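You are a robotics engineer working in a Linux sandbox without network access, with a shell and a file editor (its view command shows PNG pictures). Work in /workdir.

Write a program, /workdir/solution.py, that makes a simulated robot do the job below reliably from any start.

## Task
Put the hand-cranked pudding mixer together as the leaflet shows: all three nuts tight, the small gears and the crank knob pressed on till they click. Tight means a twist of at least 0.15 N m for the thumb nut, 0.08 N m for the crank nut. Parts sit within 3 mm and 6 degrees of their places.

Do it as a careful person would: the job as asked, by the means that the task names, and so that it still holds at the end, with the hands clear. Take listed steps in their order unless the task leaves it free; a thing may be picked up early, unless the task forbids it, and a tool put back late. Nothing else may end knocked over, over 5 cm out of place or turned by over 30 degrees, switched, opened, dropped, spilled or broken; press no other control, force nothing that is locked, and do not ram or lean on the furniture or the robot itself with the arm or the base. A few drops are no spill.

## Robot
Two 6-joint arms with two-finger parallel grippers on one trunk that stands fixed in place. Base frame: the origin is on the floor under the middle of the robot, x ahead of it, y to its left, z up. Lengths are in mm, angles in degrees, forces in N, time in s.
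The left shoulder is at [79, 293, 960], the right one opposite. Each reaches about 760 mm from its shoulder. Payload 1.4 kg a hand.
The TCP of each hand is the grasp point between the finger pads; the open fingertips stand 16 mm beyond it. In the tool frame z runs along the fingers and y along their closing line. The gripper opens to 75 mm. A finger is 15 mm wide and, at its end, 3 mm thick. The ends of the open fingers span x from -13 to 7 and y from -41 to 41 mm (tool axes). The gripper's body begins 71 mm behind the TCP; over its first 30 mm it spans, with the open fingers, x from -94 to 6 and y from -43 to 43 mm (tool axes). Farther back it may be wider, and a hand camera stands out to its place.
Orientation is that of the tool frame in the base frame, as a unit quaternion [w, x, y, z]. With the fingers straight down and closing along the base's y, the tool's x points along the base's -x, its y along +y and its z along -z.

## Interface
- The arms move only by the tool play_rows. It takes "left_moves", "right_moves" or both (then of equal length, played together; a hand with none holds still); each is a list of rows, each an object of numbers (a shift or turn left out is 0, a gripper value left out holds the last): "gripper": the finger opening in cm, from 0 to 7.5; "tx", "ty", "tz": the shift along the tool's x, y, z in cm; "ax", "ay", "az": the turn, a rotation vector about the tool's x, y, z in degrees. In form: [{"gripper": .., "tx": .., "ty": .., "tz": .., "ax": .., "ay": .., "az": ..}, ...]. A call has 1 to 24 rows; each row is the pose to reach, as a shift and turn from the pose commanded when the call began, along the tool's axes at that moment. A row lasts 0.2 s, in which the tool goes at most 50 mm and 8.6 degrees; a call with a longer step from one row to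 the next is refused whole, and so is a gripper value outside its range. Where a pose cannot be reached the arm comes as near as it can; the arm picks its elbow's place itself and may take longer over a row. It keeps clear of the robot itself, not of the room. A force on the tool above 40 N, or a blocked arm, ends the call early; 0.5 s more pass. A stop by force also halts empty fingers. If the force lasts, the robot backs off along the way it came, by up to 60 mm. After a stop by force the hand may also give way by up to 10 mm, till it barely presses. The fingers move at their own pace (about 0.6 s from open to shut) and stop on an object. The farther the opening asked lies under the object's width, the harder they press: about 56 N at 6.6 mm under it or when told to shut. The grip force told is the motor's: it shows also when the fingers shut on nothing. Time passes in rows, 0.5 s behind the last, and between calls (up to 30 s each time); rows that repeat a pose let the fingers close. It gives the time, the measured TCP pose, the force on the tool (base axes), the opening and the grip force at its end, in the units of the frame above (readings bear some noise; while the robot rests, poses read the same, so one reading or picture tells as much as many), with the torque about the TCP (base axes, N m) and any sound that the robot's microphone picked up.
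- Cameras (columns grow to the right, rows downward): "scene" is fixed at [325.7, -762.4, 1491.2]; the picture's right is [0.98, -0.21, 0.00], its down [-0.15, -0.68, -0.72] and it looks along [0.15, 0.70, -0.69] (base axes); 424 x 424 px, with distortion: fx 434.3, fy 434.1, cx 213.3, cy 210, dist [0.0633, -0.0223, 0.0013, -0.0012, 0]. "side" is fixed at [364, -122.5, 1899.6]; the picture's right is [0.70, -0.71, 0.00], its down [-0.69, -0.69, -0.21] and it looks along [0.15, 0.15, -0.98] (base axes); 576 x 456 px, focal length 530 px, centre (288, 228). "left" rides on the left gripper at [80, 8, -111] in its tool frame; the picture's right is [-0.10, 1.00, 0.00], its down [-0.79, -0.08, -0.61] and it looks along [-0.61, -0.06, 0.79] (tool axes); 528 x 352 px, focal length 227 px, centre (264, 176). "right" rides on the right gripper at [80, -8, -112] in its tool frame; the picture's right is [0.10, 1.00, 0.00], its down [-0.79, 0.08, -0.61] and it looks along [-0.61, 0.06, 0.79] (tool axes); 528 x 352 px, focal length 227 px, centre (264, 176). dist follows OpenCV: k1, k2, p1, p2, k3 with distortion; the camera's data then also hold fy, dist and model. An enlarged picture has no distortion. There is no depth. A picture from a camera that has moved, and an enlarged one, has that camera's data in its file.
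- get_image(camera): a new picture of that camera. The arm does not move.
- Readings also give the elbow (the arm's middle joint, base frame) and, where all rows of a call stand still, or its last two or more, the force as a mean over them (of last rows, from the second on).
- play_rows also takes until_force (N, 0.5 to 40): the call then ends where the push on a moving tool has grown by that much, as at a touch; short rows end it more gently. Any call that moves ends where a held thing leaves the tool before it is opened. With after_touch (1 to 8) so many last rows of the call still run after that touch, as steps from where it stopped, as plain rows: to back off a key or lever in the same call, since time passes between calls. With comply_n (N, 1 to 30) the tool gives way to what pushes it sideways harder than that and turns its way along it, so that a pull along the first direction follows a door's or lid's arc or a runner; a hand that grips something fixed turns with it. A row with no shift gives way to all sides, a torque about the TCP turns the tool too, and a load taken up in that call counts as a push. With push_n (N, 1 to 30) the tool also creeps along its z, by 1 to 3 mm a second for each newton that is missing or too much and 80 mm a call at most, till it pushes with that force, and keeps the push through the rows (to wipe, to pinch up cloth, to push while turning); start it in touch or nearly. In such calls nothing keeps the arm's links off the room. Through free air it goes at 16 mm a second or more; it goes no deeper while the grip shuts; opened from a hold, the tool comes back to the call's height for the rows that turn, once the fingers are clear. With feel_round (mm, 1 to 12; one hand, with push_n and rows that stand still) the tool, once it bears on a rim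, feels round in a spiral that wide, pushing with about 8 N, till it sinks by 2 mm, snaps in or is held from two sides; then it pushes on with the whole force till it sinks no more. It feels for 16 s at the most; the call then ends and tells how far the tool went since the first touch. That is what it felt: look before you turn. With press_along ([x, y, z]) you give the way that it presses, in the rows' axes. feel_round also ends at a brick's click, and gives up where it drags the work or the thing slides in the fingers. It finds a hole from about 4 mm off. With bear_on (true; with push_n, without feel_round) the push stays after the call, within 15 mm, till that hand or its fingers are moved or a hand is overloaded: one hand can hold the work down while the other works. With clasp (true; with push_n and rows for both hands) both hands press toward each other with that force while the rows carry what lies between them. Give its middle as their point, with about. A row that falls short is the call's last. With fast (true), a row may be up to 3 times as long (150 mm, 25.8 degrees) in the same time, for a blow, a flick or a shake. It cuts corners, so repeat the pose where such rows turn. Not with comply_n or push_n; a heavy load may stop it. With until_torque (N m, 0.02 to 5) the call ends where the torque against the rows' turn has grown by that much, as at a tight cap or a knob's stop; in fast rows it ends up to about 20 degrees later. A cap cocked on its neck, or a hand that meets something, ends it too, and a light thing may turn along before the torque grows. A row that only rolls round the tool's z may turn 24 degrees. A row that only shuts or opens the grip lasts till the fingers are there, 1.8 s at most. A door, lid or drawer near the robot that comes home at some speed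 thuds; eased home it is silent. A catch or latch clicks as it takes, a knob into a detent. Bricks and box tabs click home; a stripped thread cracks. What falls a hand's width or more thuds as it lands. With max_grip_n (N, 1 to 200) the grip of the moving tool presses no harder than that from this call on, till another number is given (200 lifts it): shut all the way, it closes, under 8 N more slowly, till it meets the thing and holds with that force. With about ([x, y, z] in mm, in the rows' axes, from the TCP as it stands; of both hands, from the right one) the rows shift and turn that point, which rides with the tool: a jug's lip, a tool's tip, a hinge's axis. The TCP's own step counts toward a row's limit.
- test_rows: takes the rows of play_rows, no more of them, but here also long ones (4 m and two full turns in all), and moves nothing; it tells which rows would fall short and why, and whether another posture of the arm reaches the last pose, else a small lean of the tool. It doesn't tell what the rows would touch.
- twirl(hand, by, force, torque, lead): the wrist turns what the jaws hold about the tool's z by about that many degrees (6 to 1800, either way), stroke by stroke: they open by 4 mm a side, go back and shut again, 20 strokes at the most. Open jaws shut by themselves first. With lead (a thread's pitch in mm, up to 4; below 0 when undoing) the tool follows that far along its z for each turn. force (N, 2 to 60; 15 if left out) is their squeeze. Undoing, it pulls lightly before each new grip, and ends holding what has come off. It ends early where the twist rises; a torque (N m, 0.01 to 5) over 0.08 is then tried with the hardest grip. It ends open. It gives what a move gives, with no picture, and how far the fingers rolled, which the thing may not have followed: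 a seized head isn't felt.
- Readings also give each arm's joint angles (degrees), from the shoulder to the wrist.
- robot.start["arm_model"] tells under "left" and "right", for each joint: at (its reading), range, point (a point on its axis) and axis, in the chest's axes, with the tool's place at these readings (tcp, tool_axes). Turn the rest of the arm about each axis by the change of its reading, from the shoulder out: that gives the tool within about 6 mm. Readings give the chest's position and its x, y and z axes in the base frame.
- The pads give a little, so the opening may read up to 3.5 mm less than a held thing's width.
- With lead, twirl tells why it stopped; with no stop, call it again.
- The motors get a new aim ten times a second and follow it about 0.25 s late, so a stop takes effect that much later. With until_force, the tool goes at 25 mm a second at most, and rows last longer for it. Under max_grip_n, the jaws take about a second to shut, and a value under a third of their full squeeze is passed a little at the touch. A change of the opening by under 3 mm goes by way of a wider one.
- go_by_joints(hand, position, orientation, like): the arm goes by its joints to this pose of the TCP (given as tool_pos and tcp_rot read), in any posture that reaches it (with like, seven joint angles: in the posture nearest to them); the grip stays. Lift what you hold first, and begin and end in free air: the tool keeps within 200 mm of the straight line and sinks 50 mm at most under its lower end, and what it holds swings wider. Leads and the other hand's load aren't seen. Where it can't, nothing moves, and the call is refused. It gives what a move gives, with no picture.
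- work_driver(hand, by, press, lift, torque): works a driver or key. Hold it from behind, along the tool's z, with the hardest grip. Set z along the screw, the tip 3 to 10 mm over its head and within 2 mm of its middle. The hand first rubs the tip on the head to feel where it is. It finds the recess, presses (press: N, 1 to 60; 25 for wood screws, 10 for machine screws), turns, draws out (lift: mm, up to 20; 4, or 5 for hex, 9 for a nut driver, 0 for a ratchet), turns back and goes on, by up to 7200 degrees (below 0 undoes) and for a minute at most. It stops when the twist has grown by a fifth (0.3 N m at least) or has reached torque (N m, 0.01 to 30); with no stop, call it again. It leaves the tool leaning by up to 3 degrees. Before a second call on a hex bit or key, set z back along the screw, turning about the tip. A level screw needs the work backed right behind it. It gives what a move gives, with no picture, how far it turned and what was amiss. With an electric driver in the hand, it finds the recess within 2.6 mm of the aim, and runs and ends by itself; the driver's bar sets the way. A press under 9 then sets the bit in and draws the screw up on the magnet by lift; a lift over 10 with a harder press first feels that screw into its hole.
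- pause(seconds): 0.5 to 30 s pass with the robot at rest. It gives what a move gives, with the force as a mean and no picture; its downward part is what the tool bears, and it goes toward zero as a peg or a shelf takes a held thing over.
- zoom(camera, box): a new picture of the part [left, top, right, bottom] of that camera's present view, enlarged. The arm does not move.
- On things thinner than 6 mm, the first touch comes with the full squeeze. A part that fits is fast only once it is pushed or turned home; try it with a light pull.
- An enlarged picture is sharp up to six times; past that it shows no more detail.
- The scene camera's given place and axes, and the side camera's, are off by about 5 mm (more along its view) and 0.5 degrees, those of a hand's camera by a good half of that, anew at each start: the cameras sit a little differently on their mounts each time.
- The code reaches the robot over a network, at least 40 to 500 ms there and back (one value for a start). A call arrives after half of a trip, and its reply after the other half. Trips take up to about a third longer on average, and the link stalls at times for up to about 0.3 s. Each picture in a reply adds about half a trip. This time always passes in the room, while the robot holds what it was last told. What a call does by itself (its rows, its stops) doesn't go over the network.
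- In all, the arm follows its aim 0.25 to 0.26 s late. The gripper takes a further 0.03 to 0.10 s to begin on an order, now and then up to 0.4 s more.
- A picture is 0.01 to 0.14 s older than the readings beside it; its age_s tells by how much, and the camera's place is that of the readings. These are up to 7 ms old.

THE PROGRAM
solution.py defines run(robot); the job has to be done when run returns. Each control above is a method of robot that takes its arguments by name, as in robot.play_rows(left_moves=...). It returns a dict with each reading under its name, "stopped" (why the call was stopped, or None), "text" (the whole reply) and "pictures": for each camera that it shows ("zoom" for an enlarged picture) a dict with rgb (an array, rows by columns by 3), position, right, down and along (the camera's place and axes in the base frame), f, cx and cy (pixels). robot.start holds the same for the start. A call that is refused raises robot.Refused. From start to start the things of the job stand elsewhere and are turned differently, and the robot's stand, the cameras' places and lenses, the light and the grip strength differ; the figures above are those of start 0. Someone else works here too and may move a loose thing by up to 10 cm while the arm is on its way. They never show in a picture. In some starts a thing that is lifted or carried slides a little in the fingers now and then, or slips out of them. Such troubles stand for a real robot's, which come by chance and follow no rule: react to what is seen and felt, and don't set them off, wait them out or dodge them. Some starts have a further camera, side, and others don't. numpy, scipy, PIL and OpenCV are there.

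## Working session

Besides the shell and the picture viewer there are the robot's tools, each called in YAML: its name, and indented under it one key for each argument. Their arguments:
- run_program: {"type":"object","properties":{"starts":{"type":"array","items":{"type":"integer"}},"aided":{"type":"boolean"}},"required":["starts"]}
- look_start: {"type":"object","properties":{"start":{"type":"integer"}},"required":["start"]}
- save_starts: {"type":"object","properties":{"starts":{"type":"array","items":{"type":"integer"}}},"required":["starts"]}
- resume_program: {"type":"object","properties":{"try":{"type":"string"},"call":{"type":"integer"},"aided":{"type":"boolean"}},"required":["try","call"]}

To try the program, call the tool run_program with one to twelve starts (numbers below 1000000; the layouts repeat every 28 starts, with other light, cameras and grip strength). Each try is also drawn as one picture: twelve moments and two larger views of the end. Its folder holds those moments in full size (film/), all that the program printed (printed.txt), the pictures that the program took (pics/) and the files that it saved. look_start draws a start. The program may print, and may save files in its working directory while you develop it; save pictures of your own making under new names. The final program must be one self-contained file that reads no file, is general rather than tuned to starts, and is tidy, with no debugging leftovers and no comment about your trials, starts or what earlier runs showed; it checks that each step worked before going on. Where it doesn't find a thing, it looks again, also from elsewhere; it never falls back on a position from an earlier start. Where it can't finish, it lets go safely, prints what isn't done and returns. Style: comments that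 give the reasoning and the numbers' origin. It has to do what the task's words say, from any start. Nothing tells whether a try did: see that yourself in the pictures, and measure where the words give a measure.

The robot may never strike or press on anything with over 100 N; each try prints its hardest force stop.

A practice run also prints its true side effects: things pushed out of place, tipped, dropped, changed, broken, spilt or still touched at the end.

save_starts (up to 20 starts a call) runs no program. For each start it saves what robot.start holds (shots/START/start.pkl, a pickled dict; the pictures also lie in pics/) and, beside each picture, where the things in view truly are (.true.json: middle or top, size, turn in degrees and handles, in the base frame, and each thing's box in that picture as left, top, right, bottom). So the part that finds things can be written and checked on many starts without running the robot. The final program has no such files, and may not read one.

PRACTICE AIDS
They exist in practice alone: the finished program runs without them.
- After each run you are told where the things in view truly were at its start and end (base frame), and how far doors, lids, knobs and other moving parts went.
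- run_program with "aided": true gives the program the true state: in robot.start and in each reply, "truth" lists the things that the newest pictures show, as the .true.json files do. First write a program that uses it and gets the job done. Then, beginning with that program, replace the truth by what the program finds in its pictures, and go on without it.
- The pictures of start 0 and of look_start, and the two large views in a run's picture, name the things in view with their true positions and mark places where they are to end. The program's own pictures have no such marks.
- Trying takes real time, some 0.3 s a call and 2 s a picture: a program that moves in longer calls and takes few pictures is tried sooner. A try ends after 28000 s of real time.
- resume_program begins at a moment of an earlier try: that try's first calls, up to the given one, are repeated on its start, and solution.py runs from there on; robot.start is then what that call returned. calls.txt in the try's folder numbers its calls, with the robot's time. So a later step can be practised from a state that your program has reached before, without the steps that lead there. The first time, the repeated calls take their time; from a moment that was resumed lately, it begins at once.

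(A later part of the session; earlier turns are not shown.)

run_program:
  starts: [20,21,22,23,24,25,26,27]
  aided: false

```text
start 20: the program ran to its end; ended at 1760 s after 971 calls; force stops 0; side effects: none; picture: runs/044_start20/film.png
truly, at the start (base frame, mm): mixer bowl middle [551.0, 239.0, 776.0], turned -90.0 degrees; wire beater middle [301.0, 277.0, 772.0], turned -56.0 degrees; wire beater middle [538.0, -23.0, 776.0], turned -35.0 degrees; gear bridge middle [366.0, 554.0, 751.0], turned -88.0 degrees; large gear middle [425.0, -261.0, 737.0], turned 128.0 degrees; gear cover middle [408.0, -81.0, 735.0], turned -106.0 degrees; crank arm middle [566.0, -210.0, 731.0], turned -163.0 degrees; splash lid middle [462.0, 590.0, 738.0], turned -88.0 degrees; splash lid middle [560.0, 594.0, 738.0], turned -88.0 degrees; small gear middle [621.0, -38.0, 728.0], turned -69.0 degrees; small gear middle [387.0, -198.0, 728.0], turned 179.0 degrees; thumb nut middle [497.0, -215.0, 727.0], turned 10.0 degrees; thumb nut middle [265.0, -18.0, 727.0], turned -46.0 degrees; crank nut middle [280.0, 453.0, 726.0], turned -146.0 degrees; crank knob middle [412.0, 198.0, 738.0], turned -100.0 degrees; grey gear tray middle [448.0, -46.0, 732.0], turned -90.0 degrees
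truly, at the end (base frame, mm): mixer bowl middle [429.0, 179.0, 776.0], turned -102.0 degrees; wire beater middle [422.0, 143.0, 779.0], turned -72.0 degrees; wire beater middle [436.0, 214.0, 779.0], turned -27.0 degrees; gear bridge middle [429.0, 178.0, 837.0], turned -102.0 degrees; large gear middle [425.0, -261.0, 737.0], turned 128.0 degrees; gear cover middle [408.0, -81.0, 735.0], turned -106.0 degrees; crank arm middle [566.0, -210.0, 731.0], turned -163.0 degrees; splash lid middle [462.0, 590.0, 738.0], turned -88.0 degrees; splash lid middle [560.0, 594.0, 738.0], turned -88.0 degrees; small gear middle [621.0, -38.0, 728.0], turned -69.0 degrees; small gear middle [387.0, -198.0, 728.0], turned 179.0 degrees; thumb nut middle [407.0, 70.0, 825.0], turned 174.0 degrees; thumb nut middle [265.0, -18.0, 727.0], turned -46.0 degrees; crank nut middle [280.0, 453.0, 726.0], turned -146.0 degrees; crank knob middle [338.0, -10.0, 742.0], turned -26.0 degrees; grey lid tray middle [471.0, 558.0, 726.0], turned -88.0 degrees
Trying again: the thumb nut is no longer on its stud.
Giving up: a thumb nut is not to be found. Not done: thumb nut, small gear, large gear, cover, crank arm, crank nut, crank knob, splash lid.

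start 21: the program ran to its end; ended at 718 s after 402 calls; force stops 0; side effects: none; picture: runs/044_start21/film.png
truly, at the start (base frame, mm): mixer bowl middle [584.0, 40.0, 776.0], turned -90.0 degrees; wire beater middle [357.0, -211.0, 776.0], turned 42.0 degrees; wire beater middle [381.0, -140.0, 776.0], turned -167.0 degrees; gear bridge middle [398.0, 374.0, 751.0], turned -100.0 degrees; large gear middle [431.0, 55.0, 737.0], turned 62.0 degrees; gear cover middle [498.0, -201.0, 735.0], turned -90.0 degrees; crank arm middle [668.0, -283.0, 731.0], turned 109.0 degrees; splash lid middle [499.0, 389.0, 738.0], turned -100.0 degrees; splash lid middle [596.0, 373.0, 738.0], turned -100.0 degrees; small gear middle [425.0, -8.0, 728.0], turned 75.0 degrees; small gear middle [698.0, -202.0, 728.0], turned -84.0 degrees; thumb nut middle [597.0, -180.0, 731.0], turned 5.0 degrees; thumb nut middle [466.0, -451.0, 727.0], turned 53.0 degrees; crank nut middle [359.0, 132.0, 726.0], turned 15.0 degrees; crank knob middle [371.0, -49.0, 738.0], turned 7.0 degrees; grey gear tray middle [498.0, -246.0, 732.0], turned -90.0 degrees
truly, at the end (base frame, mm): mixer bowl middle [422.0, 110.0, 776.0], turned -127.0 degrees; wire beater middle [357.0, -211.0, 776.0], turned 42.0 degrees; wire beater middle [379.0, -81.0, 741.0], turned -156.0 degrees; gear bridge middle [398.0, 374.0, 751.0], turned -100.0 degrees; large gear middle [418.0, 577.0, 737.0], turned -163.0 degrees; gear cover middle [498.0, -201.0, 735.0], turned -90.0 degrees; crank arm middle [668.0, -283.0, 731.0], turned 109.0 degrees; splash lid middle [499.0, 389.0, 738.0], turned -100.0 degrees; splash lid middle [596.0, 373.0, 738.0], turned -100.0 degrees;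 small gear middle [425.0, -8.0, 728.0], turned 75.0 degrees; small gear middle [698.0, -202.0, 728.0], turned -84.0 degrees; thumb nut middle [597.0, -180.0, 731.0], turned 5.0 degrees; thumb nut middle [466.0, -451.0, 727.0], turned 53.0 degrees; crank nut middle [339.0, 558.0, 726.0], turned 76.0 degrees; crank knob middle [375.0, -47.0, 738.0], turned 11.0 degrees; grey lid tray middle [502.0, 356.0, 726.0], turned -100.0 degrees
Trying again: the right arm was stopped on its way: stopped in row 10 (right hand): the held thing left the tool; the commanded pose is now the measured one.
Trying again: the fingers did not get hold of the beater.
Trying again: no hand can take the beater.
Trying again: no hand can take the beater.
Trying again: no hand can take the beater.
Trying again: no hand can take the beater.
Trying again: no hand can take the beater.
Trying again: no hand can take the beater.
Trying again: no hand can take the beater.
Trying again: no hand can take the beater.
Trying again: no hand can take the beater.
Trying again: no hand can take the beater.
Giving up: it went wrong too often. Not done: beater, bridge, thumb nut, small gear, large gear, cover, crank arm, crank nut, crank knob, splash lid.

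start 22: the program ran to its end; ended at 2193 s after 1143 calls; force stops 0; side effects: none; picture: runs/044_start22/film.png
truly, at the start (base frame, mm): mixer bowl middle [572.0, 66.0, 776.0], turned -96.0 degrees; wire beater middle [399.0, -195.0, 776.0], turned 67.0 degrees; wire beater middle [572.0, -405.0, 772.0], turned -169.0 degrees; gear bridge middle [389.0, 359.0, 751.0], turned -83.0 degrees; large gear middle [413.0, 8.0, 737.0], turned 29.0 degrees; gear cover middle [498.0, -201.0, 735.0], turned -90.0 degrees; crank arm middle [343.0, -99.0, 731.0], turned -151.0 degrees; splash lid middle [482.0, 403.0, 738.0], turned -83.0 degrees; splash lid middle [579.0, 416.0, 738.0], turned -83.0 degrees; small gear middle [404.0, 75.0, 728.0], turned -149.0 degrees; small gear middle [345.0, 23.0, 728.0], turned 118.0 degrees; thumb nut middle [617.0, -252.0, 731.0], turned -152.0 degrees; thumb nut middle [429.0, -79.0, 727.0], turned 144.0 degrees; crank nut middle [338.0, 107.0, 726.0], turned -155.0 degrees; crank knob middle [421.0, 144.0, 738.0], turned 17.0 degrees; grey gear tray middle [498.0, -246.0, 732.0], turned -90.0 degrees
truly, at the end (base frame, mm): mixer bowl middle [429.0, 79.0, 776.0], turned -105.0 degrees; wire beater middle [438.0, 114.0, 779.0], turned 90.0 degrees; wire beater middle [419.0, 44.0, 779.0], turned -120.0 degrees; gear bridge middle [428.0, 78.0, 837.0], turned -105.0 degrees; large gear middle [428.0, 78.0, 835.0], turned 73.0 degrees; gear cover middle [428.0, 78.0, 829.0], turned -105.0 degrees; crank arm middle [422.0, 55.0, 854.0], turned -104.0 degrees; splash lid middle [491.0, 62.0, 818.0], turned -104.0 degrees; splash lid middle [367.0, 93.0, 818.0], turned 75.0 degrees; small gear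 middle [419.0, 44.0, 827.0], turned -134.0 degrees; small gear middle [438.0, 114.0, 827.0], turned -150.0 degrees; thumb nut middle [400.0, -29.0, 825.0], turned -140.0 degrees; thumb nut middle [457.0, 186.0, 825.0], turned 75.0 degrees; crank nut middle [428.0, 78.0, 860.0], turned 109.0 degrees; crank knob middle [416.0, 28.0, 868.0], turned 96.0 degrees; grey lid tray middle [488.0, 371.0, 726.0], turned -82.0 degrees
Trying again: the large gear is not where it was.
Trying again: the crank knob is not where it was.
The mixer is put together.

start 23: the program ran to its end; ended at 1927 s after 1190 calls; force stops 0; side effects: none; picture: runs/044_start23/film.png
truly, at the start (base frame, mm): mixer bowl middle [547.0, 49.0, 776.0], turned -85.0 degrees; wire beater middle [534.0, -206.0, 776.0], turned 9.0 degrees; wire beater middle [568.0, -413.0, 772.0], turned 55.0 degrees; gear bridge middle [366.0, 385.0, 751.0], turned -97.0 degrees; large gear middle [556.0, -137.0, 741.0], turned 5.0 degrees; gear cover middle [431.0, -220.0, 735.0], turned -112.0 degrees; crank arm middle [420.0, -432.0, 731.0], turned 33.0 degrees; splash lid middle [322.0, 81.0, 734.0], turned -90.0 degrees; splash lid middle [563.0, 392.0, 738.0], turned -97.0 degrees; small gear middle [314.0, -168.0, 732.0], turned -53.0 degrees; small gear middle [272.0, -317.0, 728.0], turned 158.0 degrees; thumb nut middle [432.0, -345.0, 731.0], turned 23.0 degrees; thumb nut middle [327.0, -60.0, 727.0], turned -100.0 degrees; crank nut middle [398.0, 67.0, 726.0], turned -90.0 degrees; crank knob middle [592.0, 243.0, 742.0], turned -172.0 degrees; grey gear tray middle [448.0, -246.0, 732.0], turned -90.0 degrees
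truly, at the end (base frame, mm): mixer bowl middle [419.0, 53.0, 776.0], turned -81.0 degrees; wire beater middle [425.0, 17.0, 779.0], turned 40.0 degrees; wire beater middle [414.0, 88.0, 779.0], turned 129.0 degrees; gear bridge middle [419.0, 53.0, 837.0], turned -81.0 degrees; large gear middle [420.0, 53.0, 835.0], turned 41.0 degrees; gear cover middle [419.0, 52.0, 829.0], turned -81.0 degrees; crank arm middle [416.0, 76.0, 853.0], turned 100.0 degrees; splash lid middle [357.0, 43.0, 818.0], turned 99.0 degrees; splash lid middle [482.0, 63.0, 818.0], turned -82.0 degrees; small gear middle [414.0, 88.0, 827.0], turned 40.0 degrees; small gear middle [425.0, 17.0, 827.0], turned -172.0 degrees; thumb nut middle [436.0, -57.0, 825.0], turned 97.0 degrees; thumb nut middle [402.0, 162.0, 825.0], turned 25.0 degrees; crank nut middle [419.0, 53.0, 860.0], turned 167.0 degrees; crank knob middle [411.0, 103.0, 868.0], turned 169.0 degrees; grey lid tray middle [470.0, 372.0, 726.0], turned -97.0 degrees
Trying again: the crank does not stay along the bridge.
The mixer is put together.

start 24: the program ran to its end; ended at 2219 s after 1243 calls; force stops 0; side effects: none; picture: runs/044_start24/film.png
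truly, at the start (base frame, mm): mixer bowl middle [601.0, -100.0, 776.0], turned -94.0 degrees; wire beater middle [344.0, -193.0, 772.0], turned -72.0 degrees; wire beater middle [527.0, -510.0, 776.0], turned -170.0 degrees; gear bridge middle [431.0, 245.0, 751.0], turned -102.0 degrees; large gear middle [641.0, -450.0, 741.0], turned 29.0 degrees; gear cover middle [523.0, -388.0, 735.0], turned -88.0 degrees; crank arm middle [409.0, -131.0, 731.0], turned -92.0 degrees; splash lid middle [533.0, 256.0, 738.0], turned -102.0 degrees; splash lid middle [629.0, 236.0, 738.0], turned -102.0 degrees; small gear middle [430.0, -627.0, 728.0], turned -124.0 degrees; small gear middle [670.0, -268.0, 728.0], turned 55.0 degrees; thumb nut middle [464.0, -102.0, 727.0], turned -96.0 degrees; thumb nut middle [335.0, -477.0, 727.0], turned 91.0 degrees; crank nut middle [377.0, -63.0, 726.0], turned 17.0 degrees; crank knob middle [370.0, -9.0, 738.0], turned -94.0 degrees; grey lid tray middle [534.0, 223.0, 726.0], turned -102.0 degrees
truly, at the end (base frame, mm): mixer bowl middle [422.0, 1.0, 776.0], turned -67.0 degrees; wire beater middle [436.0, -32.0, 779.0], turned 6.0 degrees; wire beater middle [408.0, 34.0, 779.0], turned 68.0 degrees; gear bridge middle [421.0, 0.0, 837.0], turned -67.0 degrees; large gear middle [642.0, -449.0, 741.0], turned 29.0 degrees; gear cover middle [524.0, -387.0, 735.0], turned -88.0 degrees; crank arm middle [425.0, -495.0, 735.0], turned 111.0 degrees; splash lid middle [533.0, 256.0, 738.0], turned -102.0 degrees; splash lid middle [629.0, 236.0, 738.0], turned -102.0 degrees; small gear middle [408.0, 34.0, 827.0], turned 113.0 degrees; small gear middle [436.0, -32.0, 827.0], turned 110.0 degrees; thumb nut middle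 [378.0, 103.0, 825.0], turned -68.0 degrees; thumb nut middle [466.0, -101.0, 825.0], turned 154.0 degrees; crank nut middle [425.0, -417.0, 730.0], turned -42.0 degrees; crank knob middle [425.0, -337.0, 742.0], turned -138.0 degrees; grey gear tray middle [526.0, -432.0, 732.0], turned -88.0 degrees
Trying again: the crank arm is not where it was.
Trying again: the bowl is not where it was.
Trying again: there is no place to put the small gear.
Trying again: no hand can take the small gear.
Trying again: the small gear is not where it was.
Giving up: a small gear is not to be found. Not done: small gear, large gear, cover, crank arm, crank nut, crank knob, splash lid.

start 25: the program ran to its end; ended at 1895 s after 1094 calls; force stops 0; side effects: none; picture: runs/044_start25/film.png
truly, at the start (base frame, mm): mixer bowl middle [605.0, 8.0, 776.0], turned -93.0 degrees; wire beater middle [323.0, -191.0, 772.0], turned -90.0 degrees; wire beater middle [338.0, -255.0, 772.0], turned -178.0 degrees; gear bridge middle [402.0, 341.0, 751.0], turned -101.0 degrees; large gear middle [616.0, -255.0, 741.0], turned -111.0 degrees; gear cover middle [467.0, -304.0, 735.0], turned -175.0 degrees; crank arm middle [553.0, -390.0, 735.0], turned 163.0 degrees; splash lid middle [504.0, 354.0, 738.0], turned -101.0 degrees; splash lid middle [600.0, 335.0, 738.0], turned -101.0 degrees; small gear middle [354.0, -5.0, 728.0], turned 138.0 degrees; small gear middle [415.0, 58.0, 728.0], turned 99.0 degrees; thumb nut middle [377.0, -475.0, 727.0], turned 122.0 degrees; thumb nut middle [381.0, -102.0, 727.0], turned 70.0 degrees; crank nut middle [454.0, 102.0, 726.0], turned 94.0 degrees; crank knob middle [438.0, -79.0, 738.0], turned -82.0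 degrees; grey gear tray middle [498.0, -296.0, 732.0], turned -90.0 degrees
truly, at the end (base frame, mm): mixer bowl middle [421.0, 66.0, 776.0], turned -107.0 degrees; wire beater middle [411.0, 32.0, 779.0], turned -77.0 degrees; wire beater middle [431.0, 101.0, 779.0], turned -166.0 degrees; gear bridge middle [420.0, 66.0, 837.0], turned -107.0 degrees; large gear middle [420.0, 66.0, 835.0], turned -49.0 degrees; gear cover middle [420.0, 67.0, 829.0], turned -106.0 degrees; crank arm middle [414.0, 43.0, 853.0], turned -106.0 degrees; splash lid middle [483.0, 47.0, 818.0], turned -106.0 degrees; splash lid middle [359.0, 85.0, 818.0], turned 74.0 degrees; small gear middle [431.0, 101.0, 827.0], turned 178.0 degrees; small gear middle [411.0, 32.0, 827.0], turned 103.0 degrees; thumb nut middle [389.0, -40.0, 825.0], turned 172.0 degrees; thumb nut middle [452.0, 173.0, 825.0], turned 37.0 degrees; crank nut middle [420.0, 66.0, 860.0], turned 21.0 degrees; crank knob middle [406.0, 17.0, 868.0], turned -145.0 degrees; grey lid tray middle [505.0, 322.0, 726.0], turned -101.0 degrees
Trying again: the crank arm can't be made out in the fingers.
The mixer is put together.

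start 26: the program ran to its end; ended at 1670 s after 1092 calls; force stops 0; side effects: none; picture: runs/044_start26/film.png
truly, at the start (base frame, mm): mixer bowl middle [579.0, 99.0, 776.0], turned -90.0 degrees; wire beater middle [334.0, -111.0, 772.0], turned 27.0 degrees; wire beater middle [594.0, -108.0, 776.0], turned -85.0 degrees; gear bridge middle [417.0, 418.0, 751.0], turned -81.0 degrees; large gear middle [692.0, -284.0, 737.0], turned 86.0 degrees; gear cover middle [459.0, -170.0, 735.0], turned 161.0 degrees; crank arm middle [317.0, -256.0, 731.0], turned 81.0 degrees; splash lid middle [508.0, 465.0, 738.0], turned -81.0 degrees; splash lid middle [605.0, 481.0, 738.0], turned -81.0 degrees; small gear middle [329.0, 3.0, 728.0], turned 178.0 degrees; small gear middle [425.0, -84.0, 732.0], turned 21.0 degrees; thumb nut middle [406.0, 71.0, 727.0], turned 75.0 degrees; thumb nut middle [448.0, -302.0, 731.0], turned -153.0 degrees; crank nut middle [442.0, 120.0, 726.0], turned -149.0 degrees; crank knob middle [443.0, 230.0, 738.0], turned 122.0 degrees; grey gear tray middle [498.0, -196.0, 732.0], turned -90.0 degrees
truly, at the end (base frame, mm): mixer bowl middle [423.0, 70.0, 776.0], turned -129.0 degrees; wire beater middle [445.0, 98.0, 779.0], turned 51.0 degrees; wire beater middle [400.0, 42.0, 779.0], turned -69.0 degrees; gear bridge middle [423.0, 69.0, 837.0], turned 52.0 degrees; large gear middle [423.0, 69.0, 835.0], turned 174.0 degrees; gear cover middle [423.0, 69.0, 829.0], turned -129.0 degrees; crank arm middle [438.0, 87.0, 854.0], turned 52.0 degrees; splash lid middle [375.0, 109.0, 818.0], turned 51.0 degrees; splash lid middle [473.0, 28.0, 818.0], turned -130.0 degrees; small gear middle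 [445.0, 98.0, 827.0], turned -174.0 degrees; small gear middle [400.0, 42.0, 827.0], turned -54.0 degrees; thumb nut middle [492.0, 157.0, 825.0], turned 85.0 degrees; thumb nut middle [354.0, -17.0, 825.0], turned 155.0 degrees; crank nut middle [423.0, 69.0, 860.0], turned 118.0 degrees; crank knob middle [455.0, 108.0, 868.0], turned 136.0 degrees; grey lid tray middle [521.0, 435.0, 726.0], turned -81.0 degrees
Trying again: the thumb nut did not stay where it was put down.
Trying again: the bridge has slipped in the fingers.
The mixer is put together.

start 27: the program ran to its end; ended at 1639 s after 1068 calls; force stops 0; side effects: none; picture: runs/044_start27/film.png
truly, at the start (base frame, mm): mixer bowl middle [548.0, 144.0, 776.0], turned -90.0 degrees; wire beater middle [343.0, -110.0, 776.0], turned -48.0 degrees; wire beater middle [603.0, -98.0, 772.0], turned -15.0 degrees; gear bridge middle [386.0, 494.0, 751.0], turned -101.0 degrees; large gear middle [407.0, 192.0, 737.0], turned -104.0 degrees; gear cover middle [487.0, -88.0, 735.0], turned 47.0 degrees; crank arm middle [463.0, -364.0, 731.0], turned 62.0 degrees; splash lid middle [488.0, 506.0, 738.0], turned -101.0 degrees; splash lid middle [584.0, 487.0, 738.0], turned -101.0 degrees; small gear middle [364.0, 94.0, 728.0], turned -74.0 degrees; small gear middle [336.0, 176.0, 728.0], turned -98.0 degrees; thumb nut middle [337.0, -360.0, 727.0], turned 54.0 degrees; thumb nut middle [323.0, -182.0, 731.0], turned -41.0 degrees; crank nut middle [283.0, 371.0, 726.0], turned -145.0 degrees; crank knob middle [347.0, 227.0, 738.0], turned -111.0 degrees; grey gear tray middle [448.0, -146.0, 732.0], turned -90.0 degrees
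truly, at the end (base frame, mm): mixer bowl middle [395.0, 77.0, 776.0], turned -114.0 degrees; wire beater middle [409.0, 110.0, 779.0], turned -115.0 degrees; wire beater middle [380.0, 44.0, 779.0], turned 6.0 degrees; gear bridge middle [394.0, 76.0, 837.0], turned -114.0 degrees; large gear middle [394.0, 77.0, 835.0], turned 6.0 degrees; gear cover middle [394.0, 76.0, 829.0], turned 65.0 degrees; crank arm middle [404.0, 99.0, 853.0], turned 65.0 degrees; splash lid middle [454.0, 49.0, 818.0], turned -114.0 degrees; splash lid middle [336.0, 104.0, 818.0], turned 65.0 degrees; small gear middle [409.0, 110.0, 827.0], turned -56.0 degrees; small gear middle [380.0, 44.0, 827.0], turned -129.0 degrees; thumb nut middle [349.0, -25.0, 825.0], turned 85.0 degrees; thumb nut middle [440.0, 178.0, 825.0], turned 60.0 degrees; crank nut middle [394.0, 76.0, 860.0], turned 115.0 degrees; crank knob middle [415.0, 123.0, 868.0], turned -179.0 degrees; grey lid tray middle [489.0, 473.0, 726.0], turned -101.0 degrees
Trying again: the small gear did not stay where it was put down.
The mixer is put together.
```

```bash
cd /workdir; wc -l src/*.py; cat src/85_mixer.py
```

```text
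    16 src/00_head.py
    98 src/10_math.py
   169 src/20_shape.py
    51 src/25_hand.py
   299 src/27_parts.py
   250 src/30_view.py
    81 src/40_kin.py
   258 src/50_arm.py
   133 src/60_room.py
   205 src/65_plan.py
   146 src/68_detect.py
   401 src/70_sight.py
   371 src/80_hands.py
   454 src/85_mixer.py
    17 src/90_run.py
  2949 total
# ======================================================================================
# Putting the mixer together
# ======================================================================================

class Step:
    """One picture of the leaflet. The seats are poses on the bowl, or on the part `on`.

    Heights over the seat, from the parts' sizes: at `arrival` the part first comes alongside
    something, at `entry` it meets its pin, and a nut comes to `rest` on its thread. It passes what is
    alongside `swerve` mm farther out. A part that goes on two pins has them `span` mm from its middle."""

    def __init__(self, kind, seats, entry, arrival=0, on=None, swerve=0, span=0, clicks=False,
                 rest=0, pitch=0, torque=0):
        self.kind, self.seats, self.entry, self.arrival = kind, seats, entry, max(entry, arrival)
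        self.on, self.swerve, self.span, self.clicks = on, swerve, span, clicks
        self.rest, self.pitch, self.torque = rest, pitch, torque

    def has_started(self, offset):
        """Whether a part at this offset from its seat is on its pin, or on both."""
        height = offset[2] + self.span * abs(math.radians(offset[4]))
        return height < max(self.entry - 3, (self.entry + self.rest) / 2)


def pair(x, z):
    return [pose([x, 0, z]), pose([-x, 0, z])]


# The torques are a third over those asked for; at about 0.25 N m the bowl would turn on the table.
STEPS = (
    Step(BEATER, pair(SOCKET, 7), entry=20, arrival=83),
    Step(BRIDGE, [pose([0, 0, 90])], entry=22, span=STUD),
    Step(THUMB_NUT, pair(STUD, 98), entry=14, rest=7.5, pitch=1.25, torque=0.2),
    Step(SMALL_GEAR, pair(SOCKET, 98), entry=13, clicks=True),
    Step(LARGE_GEAR, [pose([0, 0, 98])], entry=45.5),
    Step(COVER, [pose([0, 0, 98])], entry=12, arrival=46, span=PIN),
    Step(CRANK, [pose([0, 0, 24.5])], entry=9.5, arrival=21, on=LARGE_GEAR),
    Step(CRANK_NUT, [pose([0, 0, 133.4])], entry=10.1, rest=6.1, pitch=1.0, torque=0.11),
    Step(KNOB, [pose([THROW, 0, 7.8])], entry=15, on=CRANK, clicks=True),
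    Step(LID, [upright([0, 0, 84.5], yaw) for yaw in (0, 180)], entry=5.5, arrival=37, swerve=3),
)


class Fitter(Handler):

    def seats_of(self, step):
        """The step's seats in the bowl's frame. The gears may have turned, so a part that bears one is looked at."""
        if not step.on:
            return step.seats
        bearer = next(thing for thing in self.mounted if thing.kind is step.on)
        arm = self.find_mixer()
        view = arm.close_up(apply(bearer.T, at_height(ring(2 * bearer.kind.extent), 20)), 3)
        found = self.search(view, bearer, 2, 180)
        debug("bearer", round(found.score, 2), gap(found.T, bearer.T))
        if found.score > 0.4:
            bearer.T = levelled(bearer.T, yaw_of(found.T))
        on_bowl = inv(self.bowl.T) @ bearer.T
        # Of a hexagon's six ways, this is the one along the bridge.
        return [levelled(on_bowl, wrap(yaw_of(on_bowl), bearer.kind.period)) @ seat for seat in step.seats]

    def fetch(self, kind, seats, rise):
        """Take a part of that kind so that it can be brought down on one of the seats from `rise` mm
        above. Where that is much more awkward than it need be, the part is first moved to a handier
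        spot; the crank and the lids bear that least. Returns the arm and the seat."""
        for hop in range(5):
            goals, options = spun([self.bowl.T @ seat for seat in seats], kind.spins), []
            things = [thing for thing in self.loose() if thing.kind is kind]
            any_grip = sorted((Move(grip.cost, arm, grip) for arm in self.arms for grip in grips_of(kind, False)),
                              key=lambda take: take.cost)
            ideal = bringing(any_grip, goals, rise, self.relief(things))
            if not ideal:
                self.workplace = None
                break
            for thing in things:
                takes = self.takes(thing)
                move = bringing(takes, goals, rise, self.relief([thing]))
                options += [(move.cost - (takes[0].cost - takes[0].grip.cost) / 1.5, move, thing)] if move else []
            cost, move, thing = min(options, key=lambda option: option[0], default=(99, None, None))
            if cost < ideal.cost + (2.5 if kind in (CRANK, LID) else 5) + 3 * hop:
                debug("FETCH", kind.name, thing.T[:3, 3].round(), move.arm.name, move.grip.tilt, round(move.cost, 1), round(ideal.cost, 1))
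                return move.arm, levelled(inv(self.bowl.T) @ self.take_for(thing, move))
            thing = thing or min(things, key=lambda thing: reach_of(self.arms, thing.T[:3, 3])[1])
            self.set_aside(thing, goals[0][:3, 3], None if kind.spins is ANY else functools.partial(turn_left, goals))
        raise Trouble(f"no hand can bring the {kind.name} to its place")

    def offset(self, T, seat):
        """The shift and turn of pose T from a seat, along the bowl's axes."""
        return gap(inv(self.bowl.T) @ T, seat)

    def lower(self, arm, seat, above, pace=2.0):
        """Go down to `above` mm over the seat, and see where the held part has got to. The arm gives
        way by about 1 mm to the newton, so aiming too low presses only lightly."""
        arm.move(shifted(self.bowl.T @ seat, above * UP) @ inv(arm.hold), pace)
        return self.sight_offset(arm, seat)

    def sight_offset(self, arm, seat):
        self.sight_both(arm)
        debug("  at", self.offset(arm.T @ arm.hold, seat), "F", arm.force, "true", truth_near(self, arm.held.kind, seat))
        return self.offset(arm.T @ arm.hold, seat)

    def wiggle(self, arm):
        """Rock and twist the held part under the present push, by some 3 mm at its rim."""
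        swing = min(math.degrees(3.4 / arm.held.kind.extent), 8)
        part, tool = arm.T @ arm.hold, arm.T
        moves = [np.r_[1.5 * heading(phase), min(swing, 2) * heading(phase + 90) + swing * heading(phase / 2)[1] * UP]
                 for phase in range(0, 721, 40)]
        arm.play([nudged(arm.aim, gap(nudged(part, move) @ inv(arm.hold), tool)) for move in moves] + [arm.aim],
                 until_force=20)

    def press_home(self, arm, seat, step):
        """Bring a part that has started on its pin all the way down. Returns whether it got there."""
        def is_home(offset):
            return offset[2] - step.rest < 1.8 and (norm(offset[3:5]) < 2.5 or step.kind.extent < 30)

        if step.clicks:
            for force in (4, 8, 14, 20):
                if not arm.clicked:
                    arm.play([arm.aim] * 5, push_n=force, press_along=(-UP @ arm.T[:3, :3]).round(3).tolist())
                    debug("  push", force, arm.force)
            return self.sight_offset(arm, seat)[2] < (3.0 if arm.clicked else 0.8)
        offset = self.offset(arm.T @ arm.hold, seat)
        seat = shifted(seat, offset[:3] * [1, 1, 0])        # the pin now guides it
        for _ in range(10):
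            # In stages, so that it presses with no more than about 12 N where it catches on the way.
            before, offset = offset[2], self.lower(arm, seat, max(offset[2] - 10, step.rest - 4), 3)
            if not is_home(offset) and offset[2] > before - 6:
                self.wiggle(arm)
                offset = self.sight_offset(arm, seat)
                if not is_home(offset) and offset[2] > before - 2:
                    return False
            if is_home(offset):
                return True
        return False

    def hook_on(self, arm, seat, step, attempt):
        """Start the crank on its hexagon, which has no lead-in and 0.3 mm of play.

        Tipped by 10 degrees and set 3.5 mm toward its low side, the hole takes in a side of the
        hexagon even from 2 mm off. Drawn back under a light touch, its walls lead the rest in.
        Friction and the arm's give hold the crank back, so the hand aims far past the middle, and shakes."""
        def tipped(way, slide, aside=0.0, tip=10.0):
            return seat @ pose(slide * heading(way) + aside * heading(way + 90), rot(tip * heading(way + 90)))

        def tool(way, slide, aside, tip, above):
            return shifted(self.bowl.T @ tipped(way, slide, aside, tip), (step.entry + above) * UP) @ inv(arm.hold)

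        def shake(start, end):
            """From one (slide, aside, tip, height) to another, swaying sideways and up and down."""
            arm.play([arm.aim_for(tool(way, *(start + (end - start) * min(k / 8, 1) + min(k / 8, 1) * np.array(
                [0, 4 * heading(45 * k)[1], 0, 1.5 * heading(60 * k)[1]])))) for k in range(1, 25)])
            return self.sight_offset(arm, seat)

        # A hand that presses gives way outward, so the draw goes that way too. The low side can't be
        # that of the crank's own arm, which would touch the cover.
        ways = [way for way in range(60, 360, 60) if all(arm.joints_for(tool(way, slide, 0, 10, above)) is not None
                                                         for slide, above in ((4, 12), (-12, -5)))]
        ways.sort(key=lambda way: -heading(way) @ apply(inv(self.bowl.T @ seat), arm.linkage.base))
        way = (ways + [180, 120])[attempt % 2]
        draw = -(self.bowl.T @ seat)[:3, :3] @ heading(way)
        self.align(arm, tipped(way, 3.5), step.entry + 5, 1 if attempt else 2, draw)
        arm.play([arm.aim_for(tool(way, 3.5, 0, 10, above)) for above in (3, 1, -1, -2.5, -2.5)])
        now, goal = np.array([3.5, 0, 10, -2.5]), np.array([-8, 0, 10, -3.5])
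        for _ in range(4):
            offset, now = shake(now, goal), goal
            slide, aside, _ = rot([0, 0, -yaw_of(seat) - way]) @ offset[:3]
            debug("HOOK", way, arm.grip.tilt, now, round(slide, 1), round(aside, 1), round(offset[2], 1))
            if step.has_started(offset) or slide < -2 or abs(aside) > 2.5:
                break
            # Short of the middle it needs a harder draw; at the middle, less tip and more weight.
            goal = now + ([-3.5, -1.5 * aside, 0, 0] if slide > 0.8 else [0, -1.5 * aside, -3, -1.5])
        level = [now[0], now[1], 0, -7]
        ease = np.r_[np.linspace(now, level, 8), np.linspace(level, [0, 0, 0, -7], 8)]
        arm.play([arm.aim_for(tool(way, *numbers)) for numbers in ease])
        return self.sight_offset(arm, seat)

    def insert(self, arm, seat, step, away):
        """Put the held part on its pin; where it lands on top, lift it and aim again.

        A pin takes a part from about 1 mm off, and sight may err as much. `odds` tells, for each
        offset as seen, how likely it is to be the true place; each miss lowers it there."""
        shifts = np.stack(np.meshgrid(np.arange(-4, 4.1, 0.25), np.arange(-4, 4.1, 0.25), [0.0]), -1)[:, :, 0]
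        odds = (1 + (shifts ** 2).sum(2) / 2.5) ** -2
        arm.clicked = False
        for attempt in range(9):
            # The part lands within 0.75 mm (three cells) of its aim.
            shift = shifts.reshape(-1, 3)[cv2.GaussianBlur(odds, (0, 0), 3).argmax()]
            if step.kind is CRANK:
                offset = landed = self.hook_on(arm, seat, step, attempt)
            else:
                self.align(arm, shifted(seat, shift), step.entry + 5, 1 if attempt else 2, away)
                offset = landed = self.lower(arm, shifted(seat, shift), step.entry - 6.5) + np.r_[shift, 0, 0, 0]
                if not step.has_started(offset):
                    self.wiggle(arm)
                    offset = self.sight_offset(arm, seat)
                    debug("WIGGLE", step.has_started(offset))
            if step.has_started(offset) and self.press_home(arm, seat, step):
                debug("ON", step.kind.name, attempt)
                return
            debug("STUCK", attempt, shift[:2], landed[:2])
            for missed in (shift, landed):      # under the push it may have slid from the one to the other
                odds *= 1 - 0.6 * np.exp(-((shifts[..., :2] - missed[:2]) ** 2).sum(2) / 1.3)
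            clear = step.entry + 5 - self.offset(arm.T @ arm.hold, seat)[2]
            free = shifted(arm.aim, step.swerve * away)
            arm.play([free] * 2 + between(free, shifted(free, (clear + arm.read[2, 3] - arm.aim[2, 3]) * UP), 4))
        raise Trouble(f"the {step.kind.name} does not go on")

    def sight_seated(self, arm, thing, seat):
        """Look for a part that has been let go on its seat. Returns whether it is to be seen there."""
        view = arm.close_up(apply(thing.T, thing.shape.corners), 6)
        blockers = self.blockers(view, thing.T[:3, 3], [thing])
        starts = thing.T, self.bowl.T @ levelled(seat, yaw_of(inv(self.bowl.T) @ thing.T))
        fits = [fit([view], thing.shape, T, [1, 1, 3, 2, 2, 4], blockers, reach) for T in starts for reach in (1.5, 3)]
        best = max(fits, key=lambda found: found.score)
        debug("SEATED", thing.kind.name, round(best.score, 2), self.offset(best.T, seat), "true", truth_near(self, thing.kind, seat))
        if best.score > 0.4:
            thing.T = best.T
        return best.score > 0.4

    def check_seated(self, arm, thing, seat):
        """Sight errs by up to 1.5 mm and a degree; a part that has caught stands 5 mm or more too high."""
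        if not (self.sight_mixer([arm.picture()]) and self.sight_seated(arm, thing, seat)
                or self.sight_seated(self.find_mixer(), thing, seat)):
            self.lose(thing)
            raise Trouble(f"the {thing.kind.name} is not to be seen in its place")
        heights = apply(inv(self.bowl.T @ seat) @ thing.T, thing.kind.rim)[:, 2]
        if not arm.clicked and (heights.mean() > 2.8 or heights.max() > 4.5):
            raise Trouble(f"the {thing.kind.name} does not sit right")

    def mount(self, step):
        """Fetch a part of the step and put it on a free seat."""
        taken = [apply(inv(self.bowl.T) @ thing.T, thing.kind.middle)
                 for thing in self.mounted if thing.kind is step.kind]
        seats = [seat for seat in self.seats_of(step)
                 if all(norm(apply(seat, step.kind.middle) - middle) > 30 for middle in taken)]
        arm, seat = self.fetch(step.kind, seats, step.arrival + 16)
        self.failed.append((arm, arm.grip.tilt))        # until the part is on
        thing, passing = arm.held, seat @ pose([0, step.swerve, 0])
        away = (self.bowl.T @ seat)[:3, 1] * (step.swerve > 0)
        if step.kind is BRIDGE:     # once over its place it hides the ears, so these are first seen from aside
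            passing = min((seat @ pose([0, y, 0]) for y in (-45, 45)),
                          key=lambda T: norm((self.bowl.T @ T)[:3, 3] - arm.linkage.base))
        self.go(arm, shifted(self.bowl.T @ passing, (step.arrival + 12) * UP) @ inv(arm.hold))
        if step.kind is BRIDGE:
            self.align(arm, passing, step.entry + 8, 1)
        if step.arrival > step.entry:
            self.align(arm, passing, step.arrival + 6, 1, away)
            arm.move(shifted(self.bowl.T @ passing, (step.entry + 10) * UP) @ inv(arm.hold), 6)
        self.insert(arm, seat, step, away)
        if step.swerve:     # drawn against the bowl's rim, a lid finds its middle
            arm.move(shifted(self.bowl.T @ passing, -UP) @ inv(arm.hold), 1.5)
        self.let_go(arm)
        seat = shifted(seat, step.rest * UP)
        self.check_seated(arm, thing, seat)
        thing.T = self.bowl.T @ levelled(seat, yaw_of(inv(self.bowl.T) @ thing.T) if step.kind.extent < 60 else None)
        self.mounted.append(thing)
        self.failed = []

    # ---- nuts ----

    def winding(self, seat, kind):
        """The arm, its grip and the longest run of the hand's headings in which it can hold a nut on its stud."""
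        relief, best = self.relief(), None
        for tilt in (0, 10, 20, 30):
            grip = Grip(kind, 1, 0, tilt, 10)
            for arm in self.arms:
                out = self.bowl.T[:3] @ seat[:, 3] - arm.linkage.base
                yaws, middle = [], math.degrees(math.atan2(out[1], out[0]))
                for yaw in middle + np.arange(-120, 121, 10):
                    tool = levelled(self.bowl.T @ seat, yaw) @ inv(grip.hold)
                    fits = strain(arm, tool, grip.gape, relief) is not None and all(
                        arm.joints_for(shifted(tool, up * UP), 6) is not None for up in (0, 30))
                    yaws = yaws + [yaw] if fits else []
                    if len(yaws) > 3 and (not best or len(yaws) - tilt / 4 > best[0]):
                        best = len(yaws) - tilt / 4, arm, grip, yaws[-1], yaws[0]
        if not best:
            raise Trouble(f"no hand can turn the {kind.name}")
        return best[1:]

    def wind(self, nut, step):
        """Screw a nut that rests on its thread down and tight, stroke by stroke, looking after each."""
        seat = min(step.seats, key=lambda seat: norm(self.offset(nut.T, seat)[:3]))
        arm, grip, first, last = self.winding(seat, nut.kind)
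        debug("WIND", arm.name, grip.tilt, round(first - last))

        def tool(yaw, above):
            return shifted(levelled(self.bowl.T @ seat, yaw), above * UP) @ inv(grip.hold)

        def sweep(a, b, above, pace, **options):
            aims = [arm.aim]
            for yaw in np.linspace(a, b, math.ceil(abs(b - a) / pace) + 2)[1:]:
                aims += between(aims[-1], arm.aim_for(tool(yaw, above)), 20)
            stopped = arm.play(aims[1:], **options)
            return stopped, (a + b) / 2 + wrap(yaw_of(arm.T @ grip.hold) - (a + b) / 2)

        def look():
            if not self.sight_mixer([arm.picture()]):
                raise Trouble("the bowl is not where it was")
            if not self.look_at(arm, nut, 2):
                self.lose(nut)
                raise Trouble(f"the {nut.kind.name} is no longer on its stud")
            seen = self.offset(nut.T, seat)[2]
            nut.T = shifted(levelled(self.bowl.T @ seat, yaw_of(nut.T)), max(seen, 0) * UP)
            return seen

        def stroke(height, angle, pace, squeeze, torque):
            """Returns whether the twist has risen by that torque, and the nut's height."""
            arm.play([arm.aim], 0, max_grip_n=squeeze)
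            stopped, yaw = sweep(first, first - angle, height - 3, pace, until_torque=torque)
            debug("  stroke", round(first - yaw), bool(stopped), arm.opening, arm.reply[arm.name + "_moment"], (stopped or "")[25:60])
            height = max(height - step.pitch * (first - yaw) / 360, 0)
            arm.play([arm.aim], grip.gape)
            sweep(yaw, first, height, 7)
            arm.settle()
            nut.T = shifted(levelled(self.bowl.T @ seat, yaw_of(nut.T)), height * UP)
            height = look()
            debug("  height", round(height, 1), truth_near(self, nut.kind, seat))
            return "torque" in (stopped or ""), height

        self.go(arm, tool(first, step.rest + 20), grip.gape)
        arm.approach(tool(first, step.rest + 20))
        height = look()
        arm.move(tool(first, height), pace=6)
        # Twice the strokes that the thread needs. The soft grip slips before the bowl would turn.
        stops = 0
        for _ in range(math.ceil(720 * step.rest / step.pitch / (first - last)) + 6):
            before = self.bowl.T
            stopped, height = stroke(height, *((20, 2, 30, step.torque) if stops else (first - last, 7, 14, 0.08)))
            stopped |= bool(stops) and abs(gap(self.bowl.T, before)[5]) > 3
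            # It is down if it stops less than 3.5 mm up, which is twice what sight may err by.
            stops = stops + 1 if stopped and height < 3.5 else 0
            if stops == 3:
                nut.tight = True
                break
        arm.play(arm.line(arm.aim_for(tool(first, 25)), 8), max_grip_n=200)
        if not nut.tight:
            raise Trouble(f"the {nut.kind.name} does not get tight")

    # ---- the crank's turn ----

    def square_crank(self):
        """Turn the crank back along the bridge, if the work on it or beside it has turned it."""
        for _ in range(8):
            seat = self.seats_of(next(step for step in STEPS if step.kind is KNOB))[0]
            askew = wrap(yaw_of(seat), 180)
            debug("ASKEW", round(askew, 1))
            if abs(askew) < 2.5:
                return
            self.turn_crank(seat, -np.clip(askew, -18, 18))
        raise Trouble("the crank does not stay along the bridge")

    def turn_crank(self, seat, angle):
        """Fingers that shut gently along the knob's circle bring it to the middle between them."""
        knob = next(thing for thing in self.mounted if thing.kind is KNOB)
        knob.T, goal = self.bowl.T @ seat, upright([0, 0, 0], angle) @ seat
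        takes = [take for take in takings(self.arms, KNOB, self.bowl.T @ goal, self.relief([knob]))
                 if abs(take.grip.hold[1, 1]) > 0.8]
        if not takes:
            raise Trouble("no hand can turn the crank")
        take = min(takes, key=lambda take: take.cost - 10 * abs(take.grip.hold[1, 1]))
        arm = take.arm

        def tool(above):
            return shifted(self.bowl.T @ goal, above * UP) @ inv(take.grip.hold)

        self.go(arm, tool(25), 70)
        arm.approach(tool(25))
        self.sight_mixer([arm.picture()])
        arm.approach(tool(22))
        arm.move(tool(3), pace=8)
        arm.play([arm.aim] * 2, 0, max_grip_n=10)
        arm.play([arm.aim] * 2, take.grip.gape, max_grip_n=200)
        knob.T = self.bowl.T @ goal
        self.withdraw(arm, 25)

    # ---- the whole job ----

    def stand_all_up(self):
        for _ in range(6):
            fallen = [thing for thing in self.loose() if thing.kind.lean]
            if not fallen:
                return
            self.stand_up(fallen[0])
        raise Trouble("a part does not stay upright")

    def do(self, step):
        """Whatever is left of a step."""
        while True:
            if self.workplace is None:
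                self.bring_bowl()
            self.stand_all_up()
            done = [thing for thing in self.mounted if thing.kind is step.kind]
            slack = [thing for thing in done if step.pitch and not thing.tight]
            if slack:
                self.wind(slack[0], step)
            elif len(done) < len(step.seats):
                self.mount(step)
            else:
                return self.square_crank() if step.kind in (KNOB, LID) else None
            debug_dump(self, step.kind.name.replace(" ", "") + str(len(done)) + "t" * bool(slack))

    def still_holds(self, arm):
        """After a stop, let the fingers come to rest: the part may have slipped out of them."""
        arm.rest()
        arm.adrift = True
        arm.settle()
        if arm.held and arm.opening < 4:
            arm.held.T = arm.T @ arm.hold
            self.lose(arm.held)
            arm.held = None
        return arm.held

    def free_hand(self):
        """Leave the busy hand empty and clear of things."""
        arm = self.busy
        if not self.still_holds(arm):
            arm.play([arm.aim] * 2, min(arm.opening + 12, 75), max_grip_n=200)
            return self.withdraw(arm, 30)
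        try:
            self.lift(arm)
            self.sight_held(arm, arm.close_up(apply(arm.T @ arm.hold, arm.held.shape.corners), 20))
            self.put_away(arm)
        except Trouble:
            thing = self.still_holds(arm)
            if thing:       # rather than drag it about, set it on whatever is under it
                drop = self.relief([thing]).room(apply(arm.T, body_of(arm)), 0)
                arm.move(shifted(arm.T, -max(drop, 0) * UP), 5, until_force=12)
                self.let_go(arm)
                self.lose(thing)
            raise

    def persist(self, step):
        """Do a step; after any trouble, take stock and go on from there."""
        searches = 0
        for attempt in range(12):
            try:
                if attempt:
                    self.free_hand()
                    self.find_mixer()
                    if self.workplace is not None and not self.at_workplace():
                        self.workplace = None
                # What is not needed yet may still turn up once other things have been moved.
                if self.must_search or step.kind in self.missing():
                    self.find_missing()
                    debug_survey(self)
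                if step.kind not in self.missing():
                    return self.do(step)
                searches += 1
            except MISHAPS as trouble:
                print(f"Trying again: {trouble}.")
                debug_trouble(self, trouble)
            if searches == 2:
                raise Trouble(f"a {step.kind.name} is not to be found")
        raise Trouble("it went wrong too often")
```

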